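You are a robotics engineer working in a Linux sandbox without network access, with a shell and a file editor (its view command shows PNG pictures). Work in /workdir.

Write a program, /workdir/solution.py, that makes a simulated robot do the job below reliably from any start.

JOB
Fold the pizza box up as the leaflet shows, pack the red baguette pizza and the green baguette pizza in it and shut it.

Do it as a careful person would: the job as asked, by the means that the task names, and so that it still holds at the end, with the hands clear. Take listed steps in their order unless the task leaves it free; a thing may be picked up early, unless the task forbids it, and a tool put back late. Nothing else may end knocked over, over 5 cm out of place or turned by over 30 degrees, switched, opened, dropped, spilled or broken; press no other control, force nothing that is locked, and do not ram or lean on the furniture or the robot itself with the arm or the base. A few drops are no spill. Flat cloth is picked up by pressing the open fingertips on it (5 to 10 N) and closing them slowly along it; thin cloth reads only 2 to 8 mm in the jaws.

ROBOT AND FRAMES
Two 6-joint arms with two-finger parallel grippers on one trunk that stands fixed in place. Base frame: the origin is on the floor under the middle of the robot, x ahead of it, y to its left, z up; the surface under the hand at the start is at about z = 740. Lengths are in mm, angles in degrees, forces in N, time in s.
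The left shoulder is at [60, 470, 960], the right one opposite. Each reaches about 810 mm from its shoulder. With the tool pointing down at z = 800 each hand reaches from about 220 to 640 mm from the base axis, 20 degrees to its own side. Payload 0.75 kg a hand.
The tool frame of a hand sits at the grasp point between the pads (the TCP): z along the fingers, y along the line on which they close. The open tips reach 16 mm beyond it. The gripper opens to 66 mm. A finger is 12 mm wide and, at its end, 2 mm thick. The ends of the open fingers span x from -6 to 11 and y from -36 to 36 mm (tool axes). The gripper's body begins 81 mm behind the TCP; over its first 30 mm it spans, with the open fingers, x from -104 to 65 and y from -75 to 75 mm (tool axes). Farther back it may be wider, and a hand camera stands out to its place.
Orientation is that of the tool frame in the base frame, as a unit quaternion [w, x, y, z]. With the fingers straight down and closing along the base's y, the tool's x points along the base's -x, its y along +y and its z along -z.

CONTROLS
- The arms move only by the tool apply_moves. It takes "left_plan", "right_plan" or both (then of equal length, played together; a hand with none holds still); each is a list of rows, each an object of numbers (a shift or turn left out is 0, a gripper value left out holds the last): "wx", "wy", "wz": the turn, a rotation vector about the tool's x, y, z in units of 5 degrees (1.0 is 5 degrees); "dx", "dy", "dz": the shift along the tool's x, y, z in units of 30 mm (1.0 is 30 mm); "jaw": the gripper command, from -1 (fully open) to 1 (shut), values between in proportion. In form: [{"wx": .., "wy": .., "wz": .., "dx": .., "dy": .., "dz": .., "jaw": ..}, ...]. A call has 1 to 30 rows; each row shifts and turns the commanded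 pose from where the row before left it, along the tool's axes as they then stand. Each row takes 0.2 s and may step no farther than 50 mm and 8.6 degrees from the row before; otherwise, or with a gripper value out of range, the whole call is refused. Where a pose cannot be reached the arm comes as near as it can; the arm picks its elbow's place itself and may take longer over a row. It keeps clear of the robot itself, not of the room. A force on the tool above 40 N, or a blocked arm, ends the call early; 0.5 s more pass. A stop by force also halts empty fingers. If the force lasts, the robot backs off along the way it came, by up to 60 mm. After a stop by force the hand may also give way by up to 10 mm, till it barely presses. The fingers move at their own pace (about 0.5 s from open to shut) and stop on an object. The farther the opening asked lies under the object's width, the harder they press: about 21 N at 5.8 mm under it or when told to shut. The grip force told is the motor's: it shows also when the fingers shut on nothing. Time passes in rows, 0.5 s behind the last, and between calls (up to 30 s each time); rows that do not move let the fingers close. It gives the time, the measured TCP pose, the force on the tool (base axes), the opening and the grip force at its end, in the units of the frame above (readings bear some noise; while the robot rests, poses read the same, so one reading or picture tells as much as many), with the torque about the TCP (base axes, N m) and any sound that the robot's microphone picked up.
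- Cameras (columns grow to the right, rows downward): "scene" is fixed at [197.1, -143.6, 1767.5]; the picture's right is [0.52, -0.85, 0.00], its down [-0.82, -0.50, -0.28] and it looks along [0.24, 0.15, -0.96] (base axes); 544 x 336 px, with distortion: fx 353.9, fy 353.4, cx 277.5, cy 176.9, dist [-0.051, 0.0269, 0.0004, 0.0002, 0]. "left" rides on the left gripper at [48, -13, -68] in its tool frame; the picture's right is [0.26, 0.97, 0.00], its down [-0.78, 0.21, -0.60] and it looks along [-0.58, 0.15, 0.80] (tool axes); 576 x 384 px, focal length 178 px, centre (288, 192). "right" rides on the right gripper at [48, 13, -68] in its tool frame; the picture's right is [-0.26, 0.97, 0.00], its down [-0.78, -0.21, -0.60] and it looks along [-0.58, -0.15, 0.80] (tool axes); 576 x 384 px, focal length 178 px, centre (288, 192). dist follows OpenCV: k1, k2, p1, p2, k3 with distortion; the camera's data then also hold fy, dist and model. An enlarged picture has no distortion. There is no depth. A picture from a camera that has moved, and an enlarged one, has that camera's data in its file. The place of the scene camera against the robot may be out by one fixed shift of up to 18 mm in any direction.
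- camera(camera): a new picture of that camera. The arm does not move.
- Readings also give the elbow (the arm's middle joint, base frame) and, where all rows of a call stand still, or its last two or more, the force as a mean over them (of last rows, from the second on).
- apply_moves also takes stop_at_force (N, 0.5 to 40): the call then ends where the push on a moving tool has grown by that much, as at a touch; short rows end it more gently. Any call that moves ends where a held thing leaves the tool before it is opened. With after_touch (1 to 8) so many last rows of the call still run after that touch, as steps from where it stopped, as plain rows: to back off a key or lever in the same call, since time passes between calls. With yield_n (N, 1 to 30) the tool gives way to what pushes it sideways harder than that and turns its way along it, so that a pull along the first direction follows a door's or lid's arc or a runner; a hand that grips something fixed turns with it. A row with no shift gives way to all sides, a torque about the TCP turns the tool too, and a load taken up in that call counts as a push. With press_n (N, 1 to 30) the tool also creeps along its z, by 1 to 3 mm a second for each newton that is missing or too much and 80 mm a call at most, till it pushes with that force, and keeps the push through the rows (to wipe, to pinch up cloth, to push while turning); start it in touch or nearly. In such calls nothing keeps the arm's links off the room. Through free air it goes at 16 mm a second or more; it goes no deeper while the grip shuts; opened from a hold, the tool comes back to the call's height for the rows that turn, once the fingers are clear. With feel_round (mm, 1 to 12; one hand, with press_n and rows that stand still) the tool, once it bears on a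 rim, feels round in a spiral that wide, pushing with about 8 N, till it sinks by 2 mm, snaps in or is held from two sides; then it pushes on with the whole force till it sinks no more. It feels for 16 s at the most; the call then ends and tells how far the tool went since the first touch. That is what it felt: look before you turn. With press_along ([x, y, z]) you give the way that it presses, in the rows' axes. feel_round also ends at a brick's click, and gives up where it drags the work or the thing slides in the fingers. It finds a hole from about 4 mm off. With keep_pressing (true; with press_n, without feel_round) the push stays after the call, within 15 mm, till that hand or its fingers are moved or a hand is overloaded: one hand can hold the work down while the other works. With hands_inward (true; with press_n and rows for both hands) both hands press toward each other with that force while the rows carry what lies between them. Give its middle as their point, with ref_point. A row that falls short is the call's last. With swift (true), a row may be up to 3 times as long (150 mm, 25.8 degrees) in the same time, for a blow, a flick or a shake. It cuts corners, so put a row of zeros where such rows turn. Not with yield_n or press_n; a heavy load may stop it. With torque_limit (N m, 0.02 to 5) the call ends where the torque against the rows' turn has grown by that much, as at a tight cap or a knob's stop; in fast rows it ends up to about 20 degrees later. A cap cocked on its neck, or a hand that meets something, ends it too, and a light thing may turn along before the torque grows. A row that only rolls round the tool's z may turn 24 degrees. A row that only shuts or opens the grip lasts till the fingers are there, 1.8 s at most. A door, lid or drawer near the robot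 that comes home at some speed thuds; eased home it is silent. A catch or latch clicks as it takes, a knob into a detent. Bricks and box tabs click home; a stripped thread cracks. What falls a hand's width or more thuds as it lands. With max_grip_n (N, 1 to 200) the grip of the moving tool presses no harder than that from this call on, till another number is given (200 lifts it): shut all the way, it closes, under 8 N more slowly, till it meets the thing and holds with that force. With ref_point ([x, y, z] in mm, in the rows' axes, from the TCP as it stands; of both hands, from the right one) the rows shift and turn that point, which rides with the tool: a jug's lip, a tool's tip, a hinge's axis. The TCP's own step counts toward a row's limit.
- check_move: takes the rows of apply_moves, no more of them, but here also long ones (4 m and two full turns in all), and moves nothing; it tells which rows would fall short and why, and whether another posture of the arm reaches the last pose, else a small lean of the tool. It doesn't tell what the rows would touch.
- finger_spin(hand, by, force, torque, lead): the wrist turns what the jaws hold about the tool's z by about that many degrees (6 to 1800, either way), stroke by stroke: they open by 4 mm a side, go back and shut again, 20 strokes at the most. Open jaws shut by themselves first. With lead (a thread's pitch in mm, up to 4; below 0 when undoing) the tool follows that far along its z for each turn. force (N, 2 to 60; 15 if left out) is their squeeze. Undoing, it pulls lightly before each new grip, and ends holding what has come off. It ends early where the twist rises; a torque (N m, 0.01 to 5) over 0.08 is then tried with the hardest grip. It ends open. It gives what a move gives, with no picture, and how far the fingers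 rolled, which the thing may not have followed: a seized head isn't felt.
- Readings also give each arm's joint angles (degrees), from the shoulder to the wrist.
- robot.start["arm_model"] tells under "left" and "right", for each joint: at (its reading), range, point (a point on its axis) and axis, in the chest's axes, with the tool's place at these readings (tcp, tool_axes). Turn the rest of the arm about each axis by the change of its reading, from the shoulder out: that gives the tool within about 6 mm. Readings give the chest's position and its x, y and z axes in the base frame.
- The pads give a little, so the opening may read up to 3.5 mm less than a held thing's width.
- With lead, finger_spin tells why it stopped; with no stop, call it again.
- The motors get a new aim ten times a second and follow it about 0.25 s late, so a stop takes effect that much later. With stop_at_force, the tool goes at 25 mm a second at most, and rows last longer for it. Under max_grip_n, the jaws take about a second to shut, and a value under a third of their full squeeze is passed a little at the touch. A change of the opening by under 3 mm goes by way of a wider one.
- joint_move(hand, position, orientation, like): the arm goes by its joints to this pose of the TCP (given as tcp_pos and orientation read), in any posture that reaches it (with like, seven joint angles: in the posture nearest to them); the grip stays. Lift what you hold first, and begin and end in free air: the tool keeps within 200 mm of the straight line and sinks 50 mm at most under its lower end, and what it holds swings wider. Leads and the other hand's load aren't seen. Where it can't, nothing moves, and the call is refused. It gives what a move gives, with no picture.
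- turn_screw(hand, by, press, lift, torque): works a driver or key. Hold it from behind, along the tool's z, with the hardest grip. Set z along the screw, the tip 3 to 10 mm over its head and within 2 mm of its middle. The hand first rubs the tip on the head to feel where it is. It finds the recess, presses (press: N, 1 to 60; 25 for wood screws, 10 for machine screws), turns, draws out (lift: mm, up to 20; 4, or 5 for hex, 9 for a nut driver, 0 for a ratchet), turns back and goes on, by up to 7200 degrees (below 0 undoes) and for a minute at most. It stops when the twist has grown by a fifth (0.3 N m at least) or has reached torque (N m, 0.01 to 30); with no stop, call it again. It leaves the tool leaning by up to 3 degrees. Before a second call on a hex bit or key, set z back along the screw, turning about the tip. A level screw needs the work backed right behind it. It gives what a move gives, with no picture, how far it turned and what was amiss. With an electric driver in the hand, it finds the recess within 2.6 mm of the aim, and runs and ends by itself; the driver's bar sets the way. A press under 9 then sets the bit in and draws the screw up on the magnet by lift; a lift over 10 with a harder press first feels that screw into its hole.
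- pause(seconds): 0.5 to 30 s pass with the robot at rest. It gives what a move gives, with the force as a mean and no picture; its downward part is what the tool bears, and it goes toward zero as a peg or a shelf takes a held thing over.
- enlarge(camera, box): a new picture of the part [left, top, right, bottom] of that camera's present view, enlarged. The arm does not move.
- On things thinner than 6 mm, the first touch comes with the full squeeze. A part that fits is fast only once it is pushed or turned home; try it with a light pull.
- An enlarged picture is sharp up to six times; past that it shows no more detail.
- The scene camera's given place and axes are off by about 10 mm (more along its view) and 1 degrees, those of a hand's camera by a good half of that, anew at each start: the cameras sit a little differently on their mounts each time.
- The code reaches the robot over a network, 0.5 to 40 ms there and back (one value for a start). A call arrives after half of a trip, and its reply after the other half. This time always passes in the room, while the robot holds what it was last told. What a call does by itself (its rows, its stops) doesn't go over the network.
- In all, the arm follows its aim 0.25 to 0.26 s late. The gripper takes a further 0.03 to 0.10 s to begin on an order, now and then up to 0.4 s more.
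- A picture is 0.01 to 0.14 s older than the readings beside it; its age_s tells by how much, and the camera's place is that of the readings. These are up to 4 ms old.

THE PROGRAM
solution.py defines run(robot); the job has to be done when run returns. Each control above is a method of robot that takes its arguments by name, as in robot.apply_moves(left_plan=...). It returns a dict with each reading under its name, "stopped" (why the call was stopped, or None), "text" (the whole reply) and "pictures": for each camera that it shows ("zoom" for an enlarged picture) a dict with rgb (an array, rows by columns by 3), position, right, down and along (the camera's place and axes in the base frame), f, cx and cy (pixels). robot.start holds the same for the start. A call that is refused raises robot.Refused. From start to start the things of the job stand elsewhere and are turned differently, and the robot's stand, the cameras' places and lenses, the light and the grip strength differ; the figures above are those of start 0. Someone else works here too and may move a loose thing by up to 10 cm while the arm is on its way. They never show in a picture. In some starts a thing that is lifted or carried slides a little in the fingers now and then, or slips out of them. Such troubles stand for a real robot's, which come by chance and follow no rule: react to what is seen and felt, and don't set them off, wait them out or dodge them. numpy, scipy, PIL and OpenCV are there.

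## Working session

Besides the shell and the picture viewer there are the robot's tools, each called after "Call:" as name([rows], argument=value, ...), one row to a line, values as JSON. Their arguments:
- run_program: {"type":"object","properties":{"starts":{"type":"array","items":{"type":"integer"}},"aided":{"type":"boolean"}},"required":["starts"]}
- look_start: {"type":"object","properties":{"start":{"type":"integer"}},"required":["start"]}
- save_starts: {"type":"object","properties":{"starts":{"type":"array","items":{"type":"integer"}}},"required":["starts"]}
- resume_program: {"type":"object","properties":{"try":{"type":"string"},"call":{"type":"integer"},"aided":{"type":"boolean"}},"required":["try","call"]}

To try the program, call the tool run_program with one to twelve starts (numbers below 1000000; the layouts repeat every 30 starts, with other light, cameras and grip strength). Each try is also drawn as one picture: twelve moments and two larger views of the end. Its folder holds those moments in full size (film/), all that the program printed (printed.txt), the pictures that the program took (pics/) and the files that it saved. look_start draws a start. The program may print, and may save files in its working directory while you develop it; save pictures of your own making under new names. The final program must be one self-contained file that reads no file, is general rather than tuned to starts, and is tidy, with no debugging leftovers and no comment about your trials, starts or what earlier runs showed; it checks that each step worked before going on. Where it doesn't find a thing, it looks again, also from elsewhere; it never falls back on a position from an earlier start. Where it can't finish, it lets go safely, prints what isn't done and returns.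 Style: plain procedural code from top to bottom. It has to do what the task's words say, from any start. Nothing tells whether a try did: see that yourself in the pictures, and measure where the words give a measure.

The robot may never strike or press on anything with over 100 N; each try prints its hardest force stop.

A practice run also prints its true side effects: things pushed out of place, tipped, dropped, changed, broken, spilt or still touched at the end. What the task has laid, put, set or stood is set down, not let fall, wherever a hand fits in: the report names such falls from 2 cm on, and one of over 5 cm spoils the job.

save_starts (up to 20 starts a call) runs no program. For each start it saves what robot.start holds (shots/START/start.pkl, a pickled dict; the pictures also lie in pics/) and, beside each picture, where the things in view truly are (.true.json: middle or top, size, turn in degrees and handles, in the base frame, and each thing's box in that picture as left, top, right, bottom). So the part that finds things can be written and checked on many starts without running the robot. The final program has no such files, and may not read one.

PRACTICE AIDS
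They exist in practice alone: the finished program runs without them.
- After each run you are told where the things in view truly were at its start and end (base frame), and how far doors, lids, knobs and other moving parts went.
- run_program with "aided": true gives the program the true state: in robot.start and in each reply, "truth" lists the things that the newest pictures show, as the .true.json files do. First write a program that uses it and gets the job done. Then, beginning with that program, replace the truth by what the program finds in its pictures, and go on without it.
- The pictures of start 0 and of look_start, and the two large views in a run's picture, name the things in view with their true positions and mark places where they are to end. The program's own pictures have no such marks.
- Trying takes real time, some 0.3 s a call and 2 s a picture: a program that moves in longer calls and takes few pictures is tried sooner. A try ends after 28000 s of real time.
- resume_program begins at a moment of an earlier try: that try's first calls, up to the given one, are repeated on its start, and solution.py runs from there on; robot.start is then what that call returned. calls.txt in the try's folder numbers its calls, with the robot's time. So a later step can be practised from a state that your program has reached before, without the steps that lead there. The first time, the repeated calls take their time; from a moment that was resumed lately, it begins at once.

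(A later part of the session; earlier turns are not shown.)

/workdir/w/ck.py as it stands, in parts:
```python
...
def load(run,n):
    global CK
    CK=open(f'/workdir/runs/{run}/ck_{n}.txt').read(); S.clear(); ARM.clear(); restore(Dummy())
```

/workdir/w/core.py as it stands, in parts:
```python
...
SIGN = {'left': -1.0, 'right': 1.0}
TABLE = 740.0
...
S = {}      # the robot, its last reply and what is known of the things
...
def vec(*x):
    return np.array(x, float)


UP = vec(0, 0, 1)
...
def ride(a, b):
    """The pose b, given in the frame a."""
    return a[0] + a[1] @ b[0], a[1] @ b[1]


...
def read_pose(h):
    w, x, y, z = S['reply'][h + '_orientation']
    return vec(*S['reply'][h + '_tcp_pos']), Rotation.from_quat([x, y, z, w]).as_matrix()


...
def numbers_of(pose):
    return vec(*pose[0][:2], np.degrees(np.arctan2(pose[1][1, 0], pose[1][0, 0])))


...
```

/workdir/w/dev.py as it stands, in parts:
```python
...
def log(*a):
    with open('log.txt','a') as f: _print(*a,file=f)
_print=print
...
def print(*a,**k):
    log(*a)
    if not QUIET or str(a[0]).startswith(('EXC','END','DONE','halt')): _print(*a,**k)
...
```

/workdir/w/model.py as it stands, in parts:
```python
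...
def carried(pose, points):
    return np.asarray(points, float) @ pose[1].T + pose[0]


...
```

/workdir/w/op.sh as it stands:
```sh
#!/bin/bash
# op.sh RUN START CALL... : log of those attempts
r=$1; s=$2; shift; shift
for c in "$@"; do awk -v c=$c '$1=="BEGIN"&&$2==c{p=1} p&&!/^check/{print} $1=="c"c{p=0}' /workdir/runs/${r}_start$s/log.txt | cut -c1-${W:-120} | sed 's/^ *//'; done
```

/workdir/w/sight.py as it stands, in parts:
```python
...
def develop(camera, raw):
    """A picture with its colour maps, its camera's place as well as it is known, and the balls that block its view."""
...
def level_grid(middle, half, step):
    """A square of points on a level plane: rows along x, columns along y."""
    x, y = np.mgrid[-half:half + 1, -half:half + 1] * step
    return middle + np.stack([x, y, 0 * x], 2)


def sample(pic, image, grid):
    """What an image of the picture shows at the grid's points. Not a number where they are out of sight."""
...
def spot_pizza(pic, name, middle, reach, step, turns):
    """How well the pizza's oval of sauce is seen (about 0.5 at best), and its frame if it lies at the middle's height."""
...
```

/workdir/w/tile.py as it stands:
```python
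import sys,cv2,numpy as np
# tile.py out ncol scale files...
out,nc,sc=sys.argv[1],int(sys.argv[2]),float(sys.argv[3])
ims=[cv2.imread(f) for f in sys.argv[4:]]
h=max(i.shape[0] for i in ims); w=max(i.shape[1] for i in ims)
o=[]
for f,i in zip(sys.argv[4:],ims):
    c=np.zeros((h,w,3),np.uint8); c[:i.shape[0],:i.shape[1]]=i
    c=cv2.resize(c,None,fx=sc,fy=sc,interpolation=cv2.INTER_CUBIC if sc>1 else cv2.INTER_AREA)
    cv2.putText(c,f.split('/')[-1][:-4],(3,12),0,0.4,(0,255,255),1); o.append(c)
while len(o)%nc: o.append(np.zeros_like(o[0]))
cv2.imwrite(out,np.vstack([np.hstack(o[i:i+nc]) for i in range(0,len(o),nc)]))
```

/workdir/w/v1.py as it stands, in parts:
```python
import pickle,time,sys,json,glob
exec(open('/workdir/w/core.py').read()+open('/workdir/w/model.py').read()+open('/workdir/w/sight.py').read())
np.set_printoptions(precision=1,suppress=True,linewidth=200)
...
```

```bash
cd /workdir; grep -n "^def \|^[A-Z_]* = " w/sight.py | tr '\n' ';' | cut -c1-1800; echo; sed -n '/^def look/,/^def calibrate/p' w/sight.py
```

```text
5:def develop(camera, raw):;24:def picture(camera):;30:def close_up(points, margin):;41:def seen(reply):;45:def project(pic, eye, points):;58:def hidden(eye, points, body):;66:def level_grid(middle, half, step):;72:def sample(pic, image, grid):;81:def search(top, grid, template, turns):;94:def make_slab(name):;109:SLABS = {name: make_slab(name) for name in PANELS};110:FRONT = ('front wall', 'wall top', 'inner wall');111:BACK = ('back wall', 'lid', 'flap');112:SIDES = ('far side', 'near side');113:FRONT_EARS = ('far front ear', 'near front ear');114:EARS = ('far back ear', 'near back ear') + FRONT_EARS;115:WINGS = ('far wing', 'near wing');116:HINGES = [(name,) for name in PANELS if name != 'base'] + [FRONT, BACK];119:def all_poses(box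, fold):;127:def cast(eye, rays, poses):;143:def borders(pic, box, fold):;165:def steps_at(pic, uv, across, radius):;180:def support(pic, box, fold, within=1.2):;187:def merit(pic, box, fold, within=1.2):;191:def fit_box(pic, box, fold, doubt, radii):;215:def box_dots(fold=None):;219:def shadow_of_box(pic, grid):;225:def grown(mask, cells):;229:def spot_box(pic, reach, most):;239:def follow_box(pic, beliefs, worked, trust):;259:def borne_out(pic, box, fold):;266:SAUCE = 15          # heights over a pizza's underside;267:FLANK = 10;268:BOARD = 12;269:PIZZAS = ('red', 'green');272:def spot_pizza(pic, name, middle, reach, step, turns):;296:def survey(pic):;318:def rest_places(h):;329:def look(before, trust):;352:def check_unmoved():;363:def find_pizza(name):;382:def misfit(pic, eye, match):;387:def match_blank(pic, box):;400:def viewpoints(h, count):;424:def adjust(pictures):;445:def view_of_blank():;456:def calibrate():;

def look(before, trust):
    """Parks the hands and finds the box's place and folds anew. They may also still be as they were before."""
    folds, found = [S['fold'], before], []
    worked = [name for name in PANELS if abs(before[name] - S['fold'][name]) > 1]
    for reach in (0, 160, 260):
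        if reach > 200:
            for h in HANDS:
                ARM[h]['park'] = next(q for q in rest_places(h) if np.abs(q - ARM[h]['park']).max() > 20)
        park()
        if reach:
            S['box'] = spot_box(picture('scene'), reach, 60)
        pic = close_up(np.concatenate([box_dots(fold) for fold in folds]), 40)
        state = follow_box(pic, list(product((S['box'], spot_box(pic, 40, 9)), folds)), worked, trust)
        found.append((borne_out(pic, *state), state))
        share, state = max(found, key=lambda entry: entry[0])
        if share > (0.55 if reach else 0.72):
            S['box'] = state[0]
            S['fold'].update({n: a for n, a in state[1].items() if n in worked or abs(a - S['fold'][n]) > 7})
            S['share'] = share
            return
    raise Trouble('the box is not to be seen')


def check_unmoved():
    """Makes sure that the box still lies where it was seen."""
    pic, fold = close_up(box_dots(), 60), S['fold']
    box = fit_box(pic, S['box'], fold, {}, (5, 3, 2))[0]
    if borne_out(pic, box, fold) < 0.6:
        box = max(box, fit_box(pic, spot_box(pic, 120, 30), fold, {}, (8, 5, 3, 2))[0], key=lambda box: merit(pic, box, fold))
    S['check'] = borne_out(pic, S['box'], fold), borne_out(pic, box, fold), numbers_of(box) - box_numbers()
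    if np.abs(numbers_of(box) - box_numbers()).max() > 3 and merit(pic, box, fold) > merit(pic, S['box'], fold) + 15:
        raise Trouble('the box has been moved')


def find_pizza(name):
    """Looks for a pizza with the scene camera, and failing that with a hand's camera from over the table."""
    for h, y in ((None, 0), ('right', -280), ('right', -60), ('left', 120), ('left', 340)):
        if h:
            travel(h, joints_for(h, (vec(330, y, 1030), axes(-UP, vec(0, 1, 0))))[0], 66)
        match, pizza = spot_pizza(picture(h or 'scene'), name, vec(430, 0, TABLE + BOARD), 480, 3, range(0, 180, 9))
        park()
        if not h and match > 0.15:
            middle = vec(*pizza[0][:2], TABLE + (CARD if np.abs(in_box(pizza[0])).max() < 90 else BOARD))
            match, pizza = spot_pizza(close_up(middle[None], 110), name, middle, 24, 1, numbers_of(pizza)[2] + np.arange(-12, 13))
        S['match'] = match
        if match > 0.25:
            S['pizzas'][name] = pizza
            return
    raise Trouble(f'the {name} pizza is not to be seen')


# ---------------------------------------------------------------- calibration

def misfit(pic, eye, match):
    points, pixels, across = match
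    return ((project(pic, eye, points)[0] - pixels) * across).sum(1)


def match_blank(pic, box):
    """Fits the camera's pose to the flat blank. Gives that pose in the box frame and the borders that agree."""
    start, x = ride(inverse(box), pic['eye']), np.zeros(6)
    for radius in (20, 14, 9, 6, 4, 2.5, 2.5):
        _, flat, uv, across = borders(pic, ride(pic['eye'], inverse(nudged(start, x))), S['fold'])
        off, clear = steps_at(pic, uv, across, radius)
        match = tuple(part[clear > 0.5] for part in (flat, uv + across * off[:, None], across))
        x = least_squares(lambda x: np.r_[misfit(pic, nudged(start, x), match) * 8 / radius, x[:3] / 10, x[3:] / 2],
                          x, loss='cauchy').x
    good = np.abs(misfit(pic, nudged(start, x), match)) < 1
    return nudged(start, x), tuple(part[good] for part in match)


def viewpoints(h, count):
    """Postures, as unlike each other as can be, from which the hand's camera sees much of the blank's edge."""
    rng, pic = np.random.default_rng(0), S['robot'].start['pictures'][h]
    edge, options = carried(S['box'], [(u, v, 0) for u, v in mirrored(HALF_OUTLINE)]), []
    for _ in range(4000):
        z = rot_z(rng.uniform(0, 360)) @ rot_y(rng.uniform(0, 50)) @ -UP
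        pose = (vec(rng.uniform(260, 500), S['box'][0][1] + rng.uniform(-220, 220), rng.uniform(830, 950)),
                axes(z, rot_z(rng.uniform(0, 360))[:, 0]))
        corners, eye = carried(pose, list(product((-104, 65), (-75, 75), [-81]))), ride(pose, ARM[h]['mount'])
        if corners[:, 2].min() < 850 or corners[:, 0].max() > 570 or corners[:, 0].min() < 200 or eye[1][2, 2] > -0.65:
            continue
        q, margin = joints_for(h, pose, np.zeros(6))
        uv, depth = project(pic, eye, edge)
        free = (depth > 50) & (np.abs(uv[:, 0] - 288) < 280) & (uv[:, 1] > 5)
        free &= (uv[:, 1] < 130) | ((np.abs(uv[:, 0] - 288) < 60) & (uv[:, 1] < 380))
        if margin > 10 and abs(q[3]) < 80 and q[4] > 20 and abs(q[5]) < 150 and free.mean() > 0.3:
            options.append(q)
    weight = vec(2, 1, 1, 1.5, 1.5, 0.6)
    chosen = options[:1]
    while len(chosen) < min(count, len(options)):
        chosen.append(max(options, key=lambda q: min(np.linalg.norm((q - c) * weight) for c in chosen)))
    return sorted(chosen, key=lambda q: q[5] * SIGN[h])


def adjust(pictures):
    """Joint offsets, shoulder places, camera mounts and the blank's pose that explain all the pictures."""
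    first = box_numbers()
    spread = np.r_[30, 30, 10, np.tile([1.5] * 3 + [2.5] * 3 + [3] * 3 + [6] * 3 + [0.6] * 3, 2)]

    def parts(x, h):
        y = x[3 + 15 * HANDS.index(h):][:15]
        return y[:6], shoulder(h) + y[6:9], nudged(ARM[h]['mount'], y[9:])

    def errors(x, pic):
        offset, root, mount = parts(x, pic['hand'])
        eye = ride(chain(root, pic['joints'] + offset), mount)
        return misfit(pic, ride(inverse(box_pose(first + x[:3])), eye), pic['match'])

    x = np.zeros(len(spread))
    for softness in (4, 0.7):
        x = least_squares(lambda x: np.concatenate([errors(x, p) / softness for p in pictures] + [3 * x / spread]),
                          x, loss='soft_l1', x_scale=spread, max_nfev=15).x
    return {h: parts(x, h) for h in HANDS}, box_pose(first + x[:3]), [np.median(np.abs(errors(x, p))) for p in pictures]


def view_of_blank():
    """Finds the flat blank with the scene camera. Gives the camera's pose in the box frame."""
    S['box'] = spot_box(picture('scene'), 220, 60)
    pic = close_up(box_dots(), 30)
    eye, match = match_blank(pic, S['box'])
    S['box'] = fit_box(pic, S['box'], S['fold'], {}, (8, 5, 3))[0]
    if len(match[0]) < 150:
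        raise Trouble('the blank is not to be seen')
    return eye


def calibrate():
```

```bash
cd /workdir; W=150 w/op.sh 087 5 660 738 | head -40; W=170 w/op.sh 087 9 431 | tail -12; W=170 w/op.sh 087 3 412 | tail -7;  W=170 w/op.sh 087 5 425 | tail -7; w/op.sh 087 3 84;  w/op.sh 087 21 65; w/op.sh 087 6 413 | tail -9
```

```text
BEGIN 660 lid
r holds 1,-14,4 e -1,-1,1 f 1,-2,22 o 0,22 lid=-0
STOP 671 row 6 (left hand): the held thing left the tool
STOP 674 row 2 (right hand): 40 N at 40 N (the reading
the arm stopped: stopped in row 2 (right hand): the force on the tool passed its limit at 40 N (the readings are from after the stop); the commanded p
TRUE [373, 67, 741] -7.0 ns=89? fs=89? nfe=90? ffe=90? nbe=88? fbe=92? F=90? T=90? I=90? nw=86 fw=82 flap=60
c660 lid l11 369,66,-7 q94 
BEGIN 738 lid
r holds 1,-19,3 e -1,-1,0 f -1,0,22 o 0,23 
l shut -2,334,18 e 2,-1,2 f -1,1,-1 o 2,29 flap=88
l  -1,300,131 e 1,-1,3 f -1,0,-2 o 2,29 lid=14 flap=64
l  -1,195,224 e 1,2,0 f -2,2,-3 o 2,29 B=55 lid=11 flap=51
l  -1,194,225 e 1,3,0 f -2,2,-4 o 2,30 
l held -1,194,225 e 1,3,-1 f -3,2,-2 o 2,29 
TRUE [372, 69, 741] -8.0 ns=89? fs=89? nfe=90? ffe=90? nbe=88? fbe=92? F=90? T=90? I=90? B=21? nw=86 fw=82 flap=60
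c738 lid l11 368,68,-8 q92 B=19
r  -2,-101,48 e 2,0,3 f -3,-3,5 o 66,0 T=46
r  -3,-95,42 e 2,2,4 f -4,-2,5 o 56,1 T=72 I=20
r  1,-86,39 e -1,2,1 f -5,-3,5 o 43,0 T=88
r held 1,-86,39 e -1,2,2 f -3,-2,3 o 43,1 
r  3,-81,34 e -3,0,-3 f -1,-2,3 o 39,1 ns=90 T=97
r  4,-82,31 e -4,0,-7 f -4,-5,8 o 32,3 I=31
STOP 454 row 2 (right hand): the held thing left the tool
STOP 455 stopped (right hand): the held thing left the tool
it found no way there; nothing moved
TEXT left hand out of reach, approached as far as the arm can: row 18 (row 18: the arm can't take that pose from this posture
TRUE [401, 95, 741] 2.0 ns=88? fs=90 nfe=89? ffe=87? nbe=93 fbe=95 F=52? T=56? I=22?
c431 wall r7 403,94,2 q83 T=38 I=12
l 13 73,-97,58 e 3,-1,2 f 0,-1,13 o 0,25 T=81 I=100
l 21 73,-97,57 e 3,-1,2 f 2,-2,19 o 0,25 
l 26 73,-97,57 e 3,-1,2 f 3,-1,23 o 0,25 
l held 73,-97,57 e 3,-1,3 f 2,-2,24 o 0,24 T=86 I=95
TEXT right hand out of reach, approached as far as the arm can: row 20 (row 20: the arm can't take that pose from this postur
TRUE [383, 138, 742] -11.0 ns=90? fs=90 nfe=90? ffe=90 nbe=90 fbe=94? F=90 T=85 I=94
c412 wall r6 376,141,-10 q88 F=90 T=80 I=100 ffe=90 !T:85/80 I:94/100 pose [-2.4  1.3  1. ]
l 4 -75,-97,60 e -1,0,0 f 0,1,7 o 0,22 
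l 13 -75,-97,59 e -1,0,0 f -1,1,12 o 0,24 
l 21 -75,-97,58 e -1,0,1 f 0,0,20 o 0,23 T=88 I=93
TEXT left hand out of reach, approached as far as the arm can: row 2 (row 2: the arm would meet the robot's body; short by 5.
the arm stopped: it fell short
TRUE [404, 73, 742] 0.0 ns=89? fs=89? nfe=90? ffe=90? nbe=89? fbe=93? F=90? T=90? I=90?
c425 wall r7 400,72,0 q95 F=90 T=14 I=101 ffe=91
BEGIN 84 lift fs
l landed (0, 1) 48 90,-17,2 e 1,-2,1 f -2,5,19 o 65,0 
STOP 91 row 5 (left hand): 40 N at 40 N (the readings
the arm stopped: stopped in row 5 (left hand): the force on the tool passed its limit at 40 N (the readings are from aft
TRUE [376, 132, 741] 26.0 fs=10?
c84 lift fs l12 372,134,26 q85 
BEGIN 65 lift ns
l landed (0, 1) 41 -92,40,2 e 0,0,0 f -3,0,15 o 65,0 
STOP 72 row 4 (left hand): 40 N at 40 N (the readings
the arm stopped: stopped in row 4 (left hand): the force on the tool passed its limit at 40 N (the readings are from aft
TRUE [500, 177, 741] -19.0 ns=11
c65 lift ns l9 496,177,-19 q97 
r  29,-82,34 e -6,0,-9 f -3,-3,7 o 32,1 I=33
r  26,-85,20 e -3,1,-1 f -1,0,3 o 29,1 F=89 I=58
r  24,-85,17 e -1,-1,-1 f -2,-1,3 o 25,1 I=61
r shut 24,-86,17 e 0,-4,-3 f 5,6,2 o 20,33 T=88 I=75
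STOP 438 row 1 (left hand): 40 N at 40 N (the readings
STOP 439 stopped (right hand): the held thing left the tool
the arm stopped: stopped in row 1 (left hand): the force on the tool passed its limit at 40 N (the readings are from aft
TRUE [389, 99, 741] 9.0 ns=89? fs=89? nfe=89? ffe=87? nbe=87? fbe=95? F=52? T=56 I=42?
c413 wall r5 393,100,9 q93 T=41 I=49 !T:56/41
```

```bash
cd /workdir; cat > w/lg2.py <<'E'
# lg2.py RUN_startN a b : raw replies (index = position in the log)
import sys,pickle,numpy as np
np.set_printoptions(precision=0,suppress=True,linewidth=200)
L=pickle.load(open(f'/workdir/runs/{sys.argv[1]}/log.pkl','rb'))
a,b=float(sys.argv[2]),float(sys.argv[3])
for arm,r,box in L:
    if a<=r['time_s']<=b:
        o=[f"{r['time_s']:.1f}"]
        for h in ('left','right'):
            o.append(f"{h[0]} d{np.array(r[h+'_tcp_pos'])-arm[h][3][0]} f{np.array(r[h+'_ft_force'])} o{r[h+'_opening']:.0f}")
            if len(sys.argv)>4 and sys.argv[4][0]==h[0]: o.append(f"q{np.delete(r[h+'_joint angles'],2)} want{arm[h][0]}")
        print(*o)
        for l in r['text'].split('\n'):
            if ('stopped' in l or 'short' in l): print('   ',l[:420])
E
sed -n '670,676p' runs/087_start5/calls.txt | cut -c1-150; sed -n '453,456p;464,470p' runs/087_start9/calls.txt | cut -c1-100; tail -3 runs/087_start3/calls.txt | cut -c1-100;  sed -n '472,477p' runs/087_start5/calls.txt | cut -c1-100
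```

```text
670 1320.5 s apply_moves
671 1322.2 s apply_moves
672 1323.5 s joint_move
673 1324.3 s joint_move
674 1325.1 s apply_moves
675 1325.9 s joint_move
676 1326.6 s joint_move
453 940.9 s apply_moves
454 941.8 s apply_moves
455 942.7 s joint_move
456 943.9 s apply_moves
464 956.7 s apply_moves
465 960.9 s apply_moves
466 961.7 s joint_move
467 962.4 s joint_move
468 962.5 s camera
469 962.5 s enlarge
463 959.3 s joint_move
464 959.3 s camera
465 959.4 s enlarge
472 940.2 s apply_moves
473 941.4 s apply_moves
474 942.8 s apply_moves
475 943.8 s apply_moves
476 950.5 s apply_moves
477 952.4 s apply_moves
```

```bash
cd /workdir; python3 w/lg2.py 087_start5 1320 1326; echo; python3 w/lg2.py 087_start9 940.5 944; python3 w/lg2.py 087_start9 956 961.8 l; echo;  python3 w/lg2.py 087_start3 950 958.7 r; echo; python3 w/lg2.py 087_start5 950 954 l
```

```text
1320.5 l d[-2.  1. -2.] f[ 1. -1.  1.] o45 r d[15. 12. 29.] f[ 1. -2. 23.] o0
1322.2 l d[-11.   8. -15.] f[-0.  0.  0.] o11 r d[15. 12. 30.] f[-1. -2.  5.] o0
    stopped in row 6 (left hand): the held thing left the tool; the commanded pose is now the measured one
1323.5 l d[ -9.   3. -12.] f[ 0. -1. -2.] o7 r d[15. 12. 30.] f[-0.  0.  0.] o0
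1324.3 l d[ -9.   3. -11.] f[-0.  0. -2.] o7 r d[15. 12. 29.] f[ 2.  2. 20.] o0
1325.1 l d[ -9.   4. -12.] f[-0.  0.  0.] o2 r d[15. 12. 30.] f[-0. -1. -0.] o0
    stopped in row 2 (right hand): the force on the tool passed its limit at 40 N (the readings are from after the stop); the commanded pose is now the measured one
1325.9 l d[-5.  1. -6.] f[-0. -0. -0.] o2 r d[15. 12. 30.] f[-1. -1. -0.] o0

940.9 l d[10. -7. 15.] f[-1. -0. 24.] o0 r d[-0. -4. -1.] f[-4. -5.  8.] o32
941.8 l d[ 9. -7. 16.] f[0. 0. 4.] o0 r d[ 2. -4.  3.] f[3. 4. 1.] o30
    stopped in row 2 (right hand): the held thing left the tool; the commanded pose is now the measured one
942.7 l d[ 9. -7. 16.] f[1. 2. 4.] o0 r d[ 2. -6.  3.] f[-2. -2.  2.] o26
    stopped (right hand): the held thing left the tool; the commanded pose is now the measured one
943.9 l d[ 9. -8. 16.] f[1. 1. 2.] o0 r d[ -1.  -9. -10.] f[2. 3. 0.] o32
956.7 l d[ 2. -2.  7.] f[ 0. -1. -2.] o0 q[  37.   24.   97. -149.  -53.   -2.] want[-39.  27.  98. 155. -54.   5.] r d[  5. -21. -31.] f[ 2. -0.  0.] o66
960.9 l d[ 100. -225.   11.] f[ 3. -0. -0.] o66 q[ 14.   3. 110. -73.  -1. -24.] want[ -1.  -8. 117.  54.  36.  15.] r d[  5. -21. -32.] f[2. 0. 0.] o66
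    left hand out of reach, approached as far as the arm can: row 18 (row 18: the arm can't take that pose from this posture; short by 4.0 mm and 1.0 degrees)
961.7 l d[ -1.   0. -15.] f[-0.  1.  0.] o66 q[ 14.   3. 110. -72.  -1. -25.] want[-16.   3. 109.  79.  -2.  26.] r d[  5. -21. -32.] f[2. 1. 0.] o66

952.6 l d[ 4. -0. -0.] f[ 1.  1. -0.] o66 r d[ -0.  -6. -15.] f[-0.  0. -1.] o30 q[ 67.  53.  53. 154. -70. -88.] want[ 69.  53.  53. 149. -69. -90.]
957.4 l d[ 3. -0. -1.] f[ 2.  1. -0.] o66 r d[ 91. 114.  32.] f[ 2.  2. -2.] o66 q[ 45.  15.  87.  72.  -1. -27.] want[ 35.  -3. 105.  39.  36. -14.]
    right hand out of reach, approached as far as the arm can: row 20 (row 20: the arm can't take that pose from this posture; short by 6.0 mm and 2.0 degrees)
958.2 l d[-2. -1. -5.] f[0. 0. 0.] o66 r d[ 91. 114.  32.] f[ 2.  1. -1.] o66 q[ 45.  15.  87.  71.  -1. -27.] want[ 35.  -3. 105.  39.  36. -14.]

950.5 l d[-0. -0. -9.] f[ 0.  1. -0.] o66 q[-11. -22. 110.  -5.  88. -15.] want[ 13. -22. 110.  -2.  90.  16.] r d[ -6.  -4. -24.] f[ 0.  1. -1.] o66
952.4 l d[-0.  1. -0.] f[-0.  1.  1.] o66 q[-18. -25. 126.   0.  79. -19.] want[ 21. -25. 126.  -7.  81.  19.] r d[ -6.  -4. -23.] f[ 1.  2. -0.] o66
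```

```bash
cd /workdir; cat > /tmp/k.py <<'E'
import pickle,glob,numpy as np
for d in sorted(glob.glob('runs/087_start*')):
    L=pickle.load(open(d+'/log.pkl','rb'))
    o=np.array([(r['left_opening'],r['left_finger_force'],a['left'][1][2]) for a,r,b in L if 'left' in a and 'right' in a])
    full=o[(o[:,0]>1.5)&(o[:,0]<3.5),1].max() if ((o[:,0]>1.5)&(o[:,0]<3.5)).any() else 0
    m=(o[:,0]>10.3)&(o[:,0]<16)&(o[:,2]<-13)&(o[:,1]<14)
    print(d[-7:],'full',full,'empty',np.median(o[o[:,0]<0.5,1]) if (o[:,0]<0.5).any() else None,sorted({(float(a),float(b)) for a,b,_ in o[m]})[::3])
E
python3 /tmp/k.py; sed -n '/^SAUCE/,/^def rest_places/p' w/sight.py; sed -n '/^def calibrate/,$p' w/sight.py
```

```text
_start0 full 21.5 empty 12.3 []
_start1 full 30.5 empty 23.3 [(11.6, 5.9), (12.0, 6.4), (12.2, 6.6), (12.5, 7.1), (12.8, 8.0), (12.8, 9.3)]
start10 full 33.1 empty 25.4 []
_start2 full 29.5 empty 20.9 [(11.9, 1.4), (12.3, 6.4), (12.6, 7.1), (12.7, 7.8), (12.9, 8.1), (13.0, 8.7)]
start21 full 18.0 empty 12.75 []
start22 full 26.7 empty 20.2 [(12.1, 5.5), (12.5, 6.6), (12.8, 7.2), (13.1, 7.0), (13.4, 7.6)]
_start3 full 32.6 empty 24.9 [(11.2, 4.8), (11.6, 6.0), (12.0, 6.2), (12.2, 7.5), (12.5, 7.7)]
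_start4 full 33.4 empty 22.0 [(10.4, 2.3), (11.3, 4.3)]
_start5 full 29.7 empty 22.6 [(11.3, 4.3), (12.0, 6.9), (12.2, 6.1), (12.3, 7.2), (12.5, 7.4), (12.9, 7.6)]
_start6 full 33.8 empty 25.5 [(11.7, 6.6), (12.1, 6.7), (12.3, 7.9), (12.4, 8.9), (12.5, 9.2)]
_start8 full 25.8 empty 19.5 [(12.0, 4.6), (12.5, 5.7), (12.7, 5.2), (12.9, 5.9), (13.0, 7.6), (13.5, 7.9)]
_start9 full 33.5 empty 25.65 [(11.8, 7.0), (12.0, 6.6), (12.2, 7.0), (12.3, 7.4), (12.5, 9.7), (12.7, 9.3)]
SAUCE = 15          # heights over a pizza's underside
FLANK = 10
BOARD = 12
PIZZAS = ('red', 'green')


def spot_pizza(pic, name, middle, reach, step, turns):
    """How well the pizza's oval of sauce is seen (about 0.5 at best), and its frame if it lies at the middle's height."""
    half = int(84 / step)
    x, y, _ = np.moveaxis(level_grid(np.zeros(3), half, step), 2, 0)
    oval = lambda more, x=x, y=y: np.abs(x / (16 + more)) ** 3 + np.abs(y / (63 + more)) ** 3 < 1
    template = np.mean([oval(more) * 2 for more in (-1, 1, 3, 5, 7)], 0) - oval(19)
    grid = level_grid(middle + UP * SAUCE, half + int(reach / step), step)
    hue, warmth, light = (sample(pic, pic[key], grid) for key in ('hue', 'warmth', 'light'))
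    hue -= np.nanmedian(np.r_[hue.ravel(), 0])
    sauce = np.clip((-hue - 0.1) / 0.1 if name == 'red' else (hue - 0.3 * np.maximum(warmth - 0.15, 0) - 0.04) / 0.07, 0, 1)
    too_thick = 1 - grown(np.nan_to_num(sauce) < 0.3, int(24 / step))
    sauce[grown(too_thick, int(27 / step)) > 0] = 0
    for _ in range(5):
        match, place = search(sauce, grid, template, turns)
        pizza = vec(*place[:2], middle[2]), rot_z(place[2])
        across, along, _ = np.moveaxis((grid - pizza[0]) @ pizza[1], 2, 0)
        near, spine = oval(10, across, along), (np.abs(across) < 6) & (np.abs(along) < 50)
        topping = (sauce < 0.7) & (warmth > 0.15) & (light > np.median(np.r_[light[near & (sauce > 0.7)], 0]) + 0.06)
        if topping[spine].mean() > 0.2 and np.isnan(sauce[near]).mean() < 0.15:
            return match / oval(0).sum(), pizza
        sauce[near] *= 0
    return 0, pizza


def survey(pic):
    """Notes the table's near edge, the outlines of low things, balls for the tall things behind, and the pizzas."""
    grid = level_grid(vec(480, 130, TABLE), 100, 6)[45:155]
    white, hue, warmth, light = (sample(pic, pic[key], grid) for key in ('white', 'hue', 'warmth', 'light'))
    x = grid[..., 0]
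    known = np.isfinite(hue) & (grown(shadow_of_box(pic, grid), 2) == 0)
    wood = known & (warmth > 0.15) & (white < 0.5)
    bare = known & (np.abs(hue - np.median(hue[wood])) < 0.07) & (np.abs(warmth - np.median(warmth[wood])) < 0.11)
    bare &= light > median_filter(np.where(bare, light, np.median(light[bare])), 19) - 0.3
    first = bare.argmax(0)
    S['edge'] = np.median(x[first, 0][(first > 0) & known[first - 1, np.arange(len(first))] & (x[first, 0] < 330)])
    filled = cv2.morphologyEx(np.uint8(known & ~bare & (x > S['edge'] + 15)), cv2.MORPH_OPEN, np.ones((3, 3))) > 0
    tall = cv2.morphologyEx(np.uint8(filled & (x > 500) & (warmth < 0.15)), cv2.MORPH_OPEN, np.ones((11, 11))) > 0
    S['clutter'] = grid[filled & (grown(~filled, 2) > 0)][:, :2]
    feet = grid[tall.argmax(0), np.arange(len(first))][tall.any(0)][::4]
    S['things'] = np.reshape([(x + 30 + 0.58 * z, y, TABLE + z, 30) for x, y, _ in feet for z in range(0, 270, 35)], (-1, 4))
    for name in set(PIZZAS) - set(S['packed']):
        match, pizza = spot_pizza(pic, name, vec(430, 0, TABLE + BOARD), 480, 3, range(0, 180, 9))
        if match > 0.2:
            S['pizzas'][name] = pizza


def rest_places(h):
def calibrate():
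    """Shows the flat blank to both hands' cameras from many postures, and learns the arms' and the cameras' errors."""
    for h in HANDS:
        develop(h, S['robot'].start['pictures'][h])
        ARM[h]['park'] = rest_places(h)[0]
    go(**{h: swing(h, ARM[h]['park'], opening=66) for h in HANDS})
    view_of_blank()
    survey(picture('scene'))
    for _ in range(3):
        pictures, before = [], box_numbers()
        for h in HANDS:
            for q in viewpoints(h, 9):
                travel(h, q, 66)
                pic = picture(h)
                pic['match'] = match_blank(pic, spot_box(pic, 70, 9))[1]
                pictures += [pic] if len(pic['match'][0]) > 60 else []
            park(h)
        eye = view_of_blank()
        if np.abs(box_numbers() - before).max() > 2 or min(sum(p['hand'] == h for p in pictures) for h in HANDS) < 4:
            continue
        arms, box, errors = adjust(pictures)
        S['calibration'] = len(pictures), np.median(errors), max(errors), numbers_of(box)
        if np.median(errors) < 0.7:
            S['box'], S['view'] = box, ride(box, eye)
            for h in HANDS:
                ARM[h]['offset'], ARM[h]['root'], ARM[h]['mount'] = arms[h]
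                ARM[h]['q'] = ARM[h]['park'] = ARM[h]['q'] + ARM[h]['offset']
            survey(picture('scene'))
            return
    raise Trouble('the arms cannot be calibrated')
```

```bash
cd /workdir; cat w/ck.py; sed -n 1,92p w/sight.py; ls runs/087_start8/pics | grep right | tail -24 | tr '\n' ' '
```

```text
# exec(open('/workdir/w/ck.py').read()); load('086_start0',782): offline state of a checkpoint
import os,time
os.makedirs('/tmp/ckd',exist_ok=True); os.chdir('/tmp/ckd')
exec(''.join(open(f'/workdir/w/{f}.py').read() for f in 'core model sight steps job dev'.split())); QUIET=False
class Dummy:
    class Refused(Exception): pass
def load(run,n):
    global CK
    CK=open(f'/workdir/runs/{run}/ck_{n}.txt').read(); S.clear(); ARM.clear(); restore(Dummy())


# ---------------------------------------------------------------- pictures

def develop(camera, raw):
    """A picture with its colour maps, its camera's place as well as it is known, and the balls that block its view."""
    smooth = cv2.GaussianBlur(raw['rgb'].astype(np.float32), (0, 0), 0.7) + 4
    palest = np.median(smooth[smooth[..., 2] >= np.percentile(smooth[..., 2], 96)], 0)
    u, _, vt = np.linalg.svd(np.array([raw['right'], raw['down'], raw['along']], float).T)
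    eye = vec(*raw['position']), u @ vt
    if camera in HANDS:
        mount = ARM[camera].setdefault('mount', ride(inverse(read_pose(camera)), eye))
        q = motor_joints(camera)
        body = balls(camera, q + ARM[camera]['offset'], S['reply'][camera + '_opening'])[:FINGERS]
        pic = dict(raw, hand=camera, joints=q, eye=ride(true_pose(camera), mount), body=body)
    else:
        palest = S.setdefault('palest', palest)
        pic = dict(raw, eye=S.get('view', eye), body=np.concatenate([whole_arm(h, ARM[h]['q']) for h in HANDS]))
    red, green, blue = np.moveaxis(np.float32(smooth / palest), 2, 0)
    return dict(pic, white=blue - 2 * np.maximum(red - blue, 0), hue=np.log(green / np.sqrt(red * blue)), warmth=np.log(red / blue),
                light=np.log(green))


def picture(camera):
    reply = S['robot'].camera(camera=camera)
    seen(reply)
    return develop(camera, reply['pictures'][camera])


def close_up(points, margin):
    """An enlarged picture of the part of the scene that holds the points."""
    whole = develop('scene', S['robot'].start['pictures']['scene'])
    uv, depth = project(whole, whole['eye'], points)
    margin, size = margin * whole['f'] / depth.min(), vec(*whole['rgb'].shape[1::-1])
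    box = np.r_[np.clip(uv.min(0) - margin, 0, size - 40), np.clip(uv.max(0) + margin, 40, size)]
    reply = S['robot'].enlarge(camera='scene', box=[int(x) for x in box])
    seen(reply)
    return develop('scene', reply['pictures']['zoom'])


def seen(reply):
    pass


def project(pic, eye, points):
    """Pixels of the points and their depths."""
    q = (points - eye[0]) @ eye[1]
    depth = np.maximum(q[:, 2], 1e-3)
    x, y = q[:, 0] / depth, q[:, 1] / depth
    if pic.get('dist') is not None:
        k1, k2, p1, p2, k3 = pic['dist']
        r2 = np.minimum(x * x + y * y, 1.5)
        g = 1 + k1 * r2 + k2 * r2 ** 2 + k3 * r2 ** 3
        x, y = x * g + 2 * p1 * x * y + p2 * (r2 + 2 * x * x), y * g + p1 * (r2 + 2 * y * y) + 2 * p2 * x * y
    return np.c_[pic['f'] * x + pic['cx'] - 0.5, pic.get('fy', pic['f']) * y + pic['cy'] - 0.5], q[:, 2]


def hidden(eye, points, body):
    """Which points lie behind the balls."""
    rays, centres = points - eye, body[:, :3] - eye
    rays /= np.linalg.norm(rays, axis=1)[:, None]
    along = np.maximum(rays @ centres.T, 0)
    return ((centres ** 2).sum(1) - along ** 2 < (body[:, 3] + 0.012 * along) ** 2).any(1)


def level_grid(middle, half, step):
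    """A square of points on a level plane: rows along x, columns along y."""
    x, y = np.mgrid[-half:half + 1, -half:half + 1] * step
    return middle + np.stack([x, y, 0 * x], 2)


def sample(pic, image, grid):
    """What an image of the picture shows at the grid's points. Not a number where they are out of sight."""
    points = grid.reshape(-1, 3)
    uv, depth = project(pic, pic['eye'], points)
    uv[(depth < 20) | hidden(pic['eye'][0], points, pic['body'])] = -99
    uv = np.clip(uv, -99, 9999).reshape(*grid.shape[:2], 2).astype(np.float32)
    return cv2.remap(image, uv[..., 0], uv[..., 1], cv2.INTER_LINEAR, borderValue=np.nan)


def search(top, grid, template, turns):
    """How well a template fits a view from above at best, and at which x, y and turn."""
    half, found = len(template) // 2, []
    for yaw in turns:
        turned = cv2.warpAffine(np.float32(template), cv2.getRotationMatrix2D((half, half), float(yaw), 1), template.shape)
        match = cv2.matchTemplate(np.float32(np.nan_to_num(top)), turned, cv2.TM_CCORR)
        i, j = np.unravel_index(match.argmax(), match.shape)
        found.append((match[i, j], *grid[i + half, j + half, :2], yaw))
    return max(found)[0], vec(*max(found)[1:])


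# ---------------------------------------------------------------- seeing the box
872_right.json 872_right.png 874_right.json 874_right.png 888_right.json 888_right.png 890_right.json 890_right.png 904_right.json 904_right.png 906_right.json 906_right.png 920_right.json 920_right.png 922_right.json 922_right.png 936_right.json 936_right.png 938_right.json 938_right.png 952_right.json 952_right.png 954_right.json 954_right.png 
```

```bash
cd /workdir; ls runs/087_start8/pics | grep 'right.png' | tr '\n' ' '; echo; cat runs/087_start8/pics/952_right.json | head -c 700; echo; grep -n camera runs/087_start8/calls.txt | tail -30 | cut -d: -f2 | cut -d' ' -f1 | tr '\n' ' '; cd runs/087_start8/pics; python3 ../../../w/tile.py /tmp/t.png 2 1 952_right.png 954_right.png $(ls | grep 'right.png' | tail -20 | head -2)
```

```text
000_right.png 036_right.png 038_right.png 041_right.png 043_right.png 046_right.png 048_right.png 051_right.png 053_right.png 056_right.png 800_right.png 802_right.png 824_right.png 826_right.png 840_right.png 842_right.png 856_right.png 858_right.png 872_right.png 874_right.png 888_right.png 890_right.png 904_right.png 906_right.png 920_right.png 922_right.png 936_right.png 938_right.png 952_right.png 954_right.png 
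{"position": [399.8, -234.6, 942.5], "right": [0.9565, -0.2793, -0.0839], "down": [-0.2616, -0.9488, 0.177], "along": [-0.1291, -0.1474, -0.9806], "f": 178.2, "cx": 288.0, "cy": 192.0, "age_s": 0.039}
818 820 827 829 831 834 836 843 845 847 850 852 859 861 863 866 868 875 877 879 882 884 891 893 895 898 900 907 909 911 
```

View /tmp/t.png

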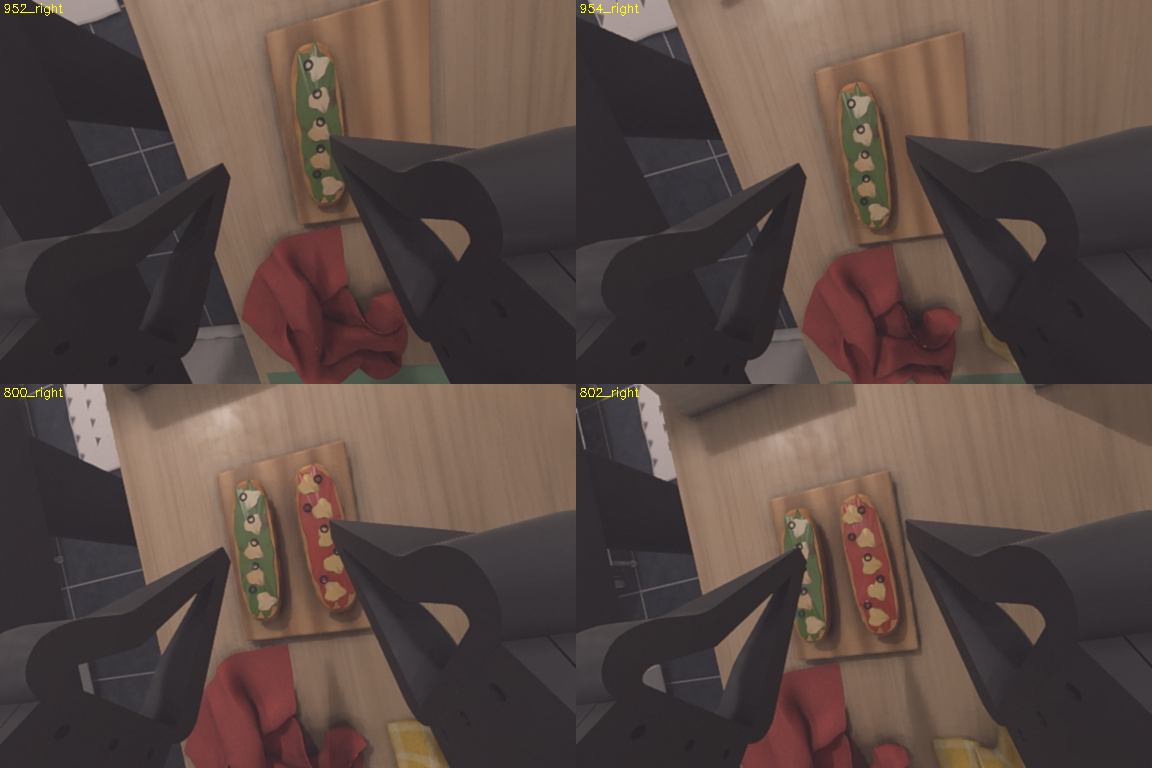

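```bash
cd /workdir; cat > w/pz.py <<'E'
# offline pairs of hand pictures of the pizzas
exec(open('/workdir/w/ck.py').read())
import glob,json,pickle,re
from PIL import Image
def pairs(run):
    d=f'/workdir/runs/{run}'; L=pickle.load(open(d+'/log.pkl','rb')); txt=open(d+'/log.txt').read()
    packs=re.findall(r'BEGIN (\d+) pack (\w+)',txt)
    fs=[f for f in sorted(glob.glob(d+'/pics/*.png'),key=lambda f:int(f.split('/')[-1].split('_')[0])) if f.endswith(('left.png','right.png')) and int(f.split('/')[-1].split('_')[0])>300]
    truth=re.findall(r"PIZZAS.*(\[\(.*)",txt)
    for k,(c,name) in enumerate(packs):
        if 2*k+1>=len(fs): break
        load(run,int(c)); pics=[]
        for f in fs[2*k:2*k+2]:
            raw=json.load(open(f[:-3]+'json')); raw['rgb']=np.array(Image.open(f).convert('RGB')); h=f.split('_')[-1][:-4]
            def err(r):
                S['reply']=r; return np.linalg.norm(ride(read_pose(h),(vec(48,13*SIGN[h],-68),np.eye(3)))[0]-raw['position'])
            e=min(L[len(L)//2:],key=lambda e:err(e[1])); S['reply']=e[1]; pics.append(develop(h,raw))
        t={x[0]:x for x in eval(truth[k])}.get(name[:3])
        yield c,name,h,pics,(vec(*eval(t[1])),t[3]) if t else None
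E
cat > /tmp/a.py <<'E'
exec(open('/workdir/w/pz.py').read())
for run in ('087_start8','087_start6','087_start22','087_start2','087_start5'):
  for k,(c,name,h,pics,t) in enumerate(pairs(run)):
    if k>2 and run!='087_start6' or run=='087_start6' and k not in (0,4,5): continue
    spot = lambda pizza, reach: spot_pizza(pics[1], name, pizza[0], reach, 1, numbers_of(pizza)[2] + np.arange(-15, 16))
    first,pizza=spot(S['pizzas'][name],30)
    o=[]
    for H in (10,15,18,22):
        strip = lambda pic, z: sample(pic, pic['light'], carried(pizza, level_grid(UP * (H + z - pizza[0][2]), 60, 1)[48:73]))
        o.append(min(np.arange(TABLE - 4, TABLE + 45), key=lambda z: np.nanstd(strip(pics[0], z) - strip(pics[1], z))))
    print(run[4:],c,name,'%.2f'%first,numbers_of(pizza),pizza[0][2],'true',t,'z',o,['%.2f'%spot((vec(*pizza[0][:2],z),pizza[1]),14)[0] for z in (752,761)])
E
python3 /tmp/a.py 2>&1 | sed 's/np.float64//g;s/array//g'
```

```text
start8 743 red 0.57 [ 479. -229.    0.] 752.0 true (([ 485., -225.,  761.]), 1) z [(759.0), (754.0), (751.0), (747.0)] ['0.56', '0.56']
start8 767 green 0.54 [ 412. -218.   -4.] 752.0 true (([ 417., -222.,  761.]), -4) z [(762.0), (757.0), (754.0), (750.0)] ['0.55', '0.00']
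start8 783 green 0.00 [ 382. -255.   15.] 752.0 true (([ 417., -222.,  761.]), -4) z [(752.0), (747.0), (744.0), (740.0)] ['0.16', '0.11']
start6 771 red 0.04 [ 349. -187.   42.] 752.0 true (([ 313., -162.,  761.]), 31) z [(763.0), (758.0), (755.0), (751.0)] ['0.38', '0.36']
start6 843 red 0.54 [ 319. -161.   32.] 752.0 true (([ 313., -162.,  761.]), 31) z [(762.0), (757.0), (754.0), (750.0)] ['0.55', '0.54']
start6 882 green 0.56 [ 257. -182.   28.] 752.0 true (([ 254., -193.,  761.]), 27) z [(754.0), (749.0), (746.0), (742.0)] ['0.56', '0.00']
start22 649 red 0.57 [ 607. -190.  127.] 752.0 true (([ 612., -184.,  761.]), -52) z [(758.0), (753.0), (750.0), (746.0)] ['0.56', '0.56']
start22 673 green 0.55 [ 577. -128.  123.] 752.0 true (([ 573., -129.,  761.]), -57) z [(760.0), (755.0), (752.0), (748.0)] ['0.55', '0.00']
start22 689 green 0.56 [ 575. -129.  123.] 752.0 true (([ 573., -129.,  761.]), -57) z [(763.0), (758.0), (755.0), (751.0)] ['0.56', '0.00']
start2 654 red 0.56 [ 581. -183.   99.] 752.0 true (([ 573., -181.,  761.]), -81) z [(760.0), (755.0), (752.0), (748.0)] ['0.56', '0.54']
start2 678 red 0.56 [ 579. -169.   99.] 752.0 true (([ 571., -167.,  761.]), -81) z [(760.0), (755.0), (752.0), (748.0)] ['0.56', '0.54']
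start2 713 green 0.57 [ 576. -115.   95.] 752.0 true (([ 567., -113.,  761.]), -86) z [(762.0), (757.0), (754.0), (750.0)] ['0.56', '0.00']
start5 793 red 0.56 [ 339. -296.  105.] 752.0 true (([ 342., -296.,  761.]), 105) z [(760.0), (755.0), (752.0), (748.0)] ['0.56', '0.56']
start5 819 green 0.62 [ 351. -364.  100.] 752.0 true (([ 356., -362.,  761.]), 100) z [(759.0), (754.0), (751.0), (747.0)] ['0.62', '0.61']
start5 838 green 0.69 [ 352. -364.  100.] 752.0 true (([ 356., -362.,  761.]), 100) z [(761.0), (756.0), (753.0), (749.0)] ['0.69', '0.00']
```

```bash
cd /workdir; cat > /tmp/a.py <<'E'
exec(open('/workdir/w/pz.py').read())
src=open('/workdir/w/sight.py').read(); src=src[src.index('def spot_pizza'):src.index('def survey')]
src=src.replace("        if topping[spine]","        if _==0: _print('   m%.2f top %.2f nan %.2f warm %.2f light %.2f'%(match/oval(0).sum(),topping[spine].mean(),np.isnan(sauce[near]).mean(),((sauce<.7)&(warmth>.15))[spine].mean(),((sauce<.7)&(light > np.median(np.r_[light[near & (sauce > 0.7)], 0]) + 0.06))[spine].mean()),end='')\n        if topping[spine]")
exec(src)
for run in ('087_start8','087_start6','087_start22','087_start2','087_start5'):
  for k,(c,name,h,pics,t) in enumerate(pairs(run)):
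    if k>2 and run!='087_start6' or run=='087_start6' and k not in (0,4,5): continue
    spot = lambda pizza, reach: spot_pizza(pics[1], name, pizza[0], reach, 1, numbers_of(pizza)[2] + np.arange(-15, 16))
    _print(run[4:],c,name,end='')
    first,pizza=spot(S['pizzas'][name],30); _print()
E
python3 /tmp/a.py 2>&1
```

```text
start8 743 redTraceback (most recent call last):
  File "/tmp/a.py", line 10, in <module>
    first,pizza=spot(S['pizzas'][name],30); _print()
                ~~~~^^^^^^^^^^^^^^^^^^^^^^
  File "/tmp/a.py", line 8, in <lambda>
    spot = lambda pizza, reach: spot_pizza(pics[1], name, pizza[0], reach, 1, numbers_of(pizza)[2] + np.arange(-15, 16))
                                ~~~~~~~~~~^^^^^^^^^^^^^^^^^^^^^^^^^^^^^^^^^^^^^^^^^^^^^^^^^^^^^^^^^^^^^^^^^^^^^^^^^^^^^^
  File "<string>", line 19, in spot_pizza
ValueError: The truth value of an array with more than one element is ambiguous. Use a.any() or a.all()
```

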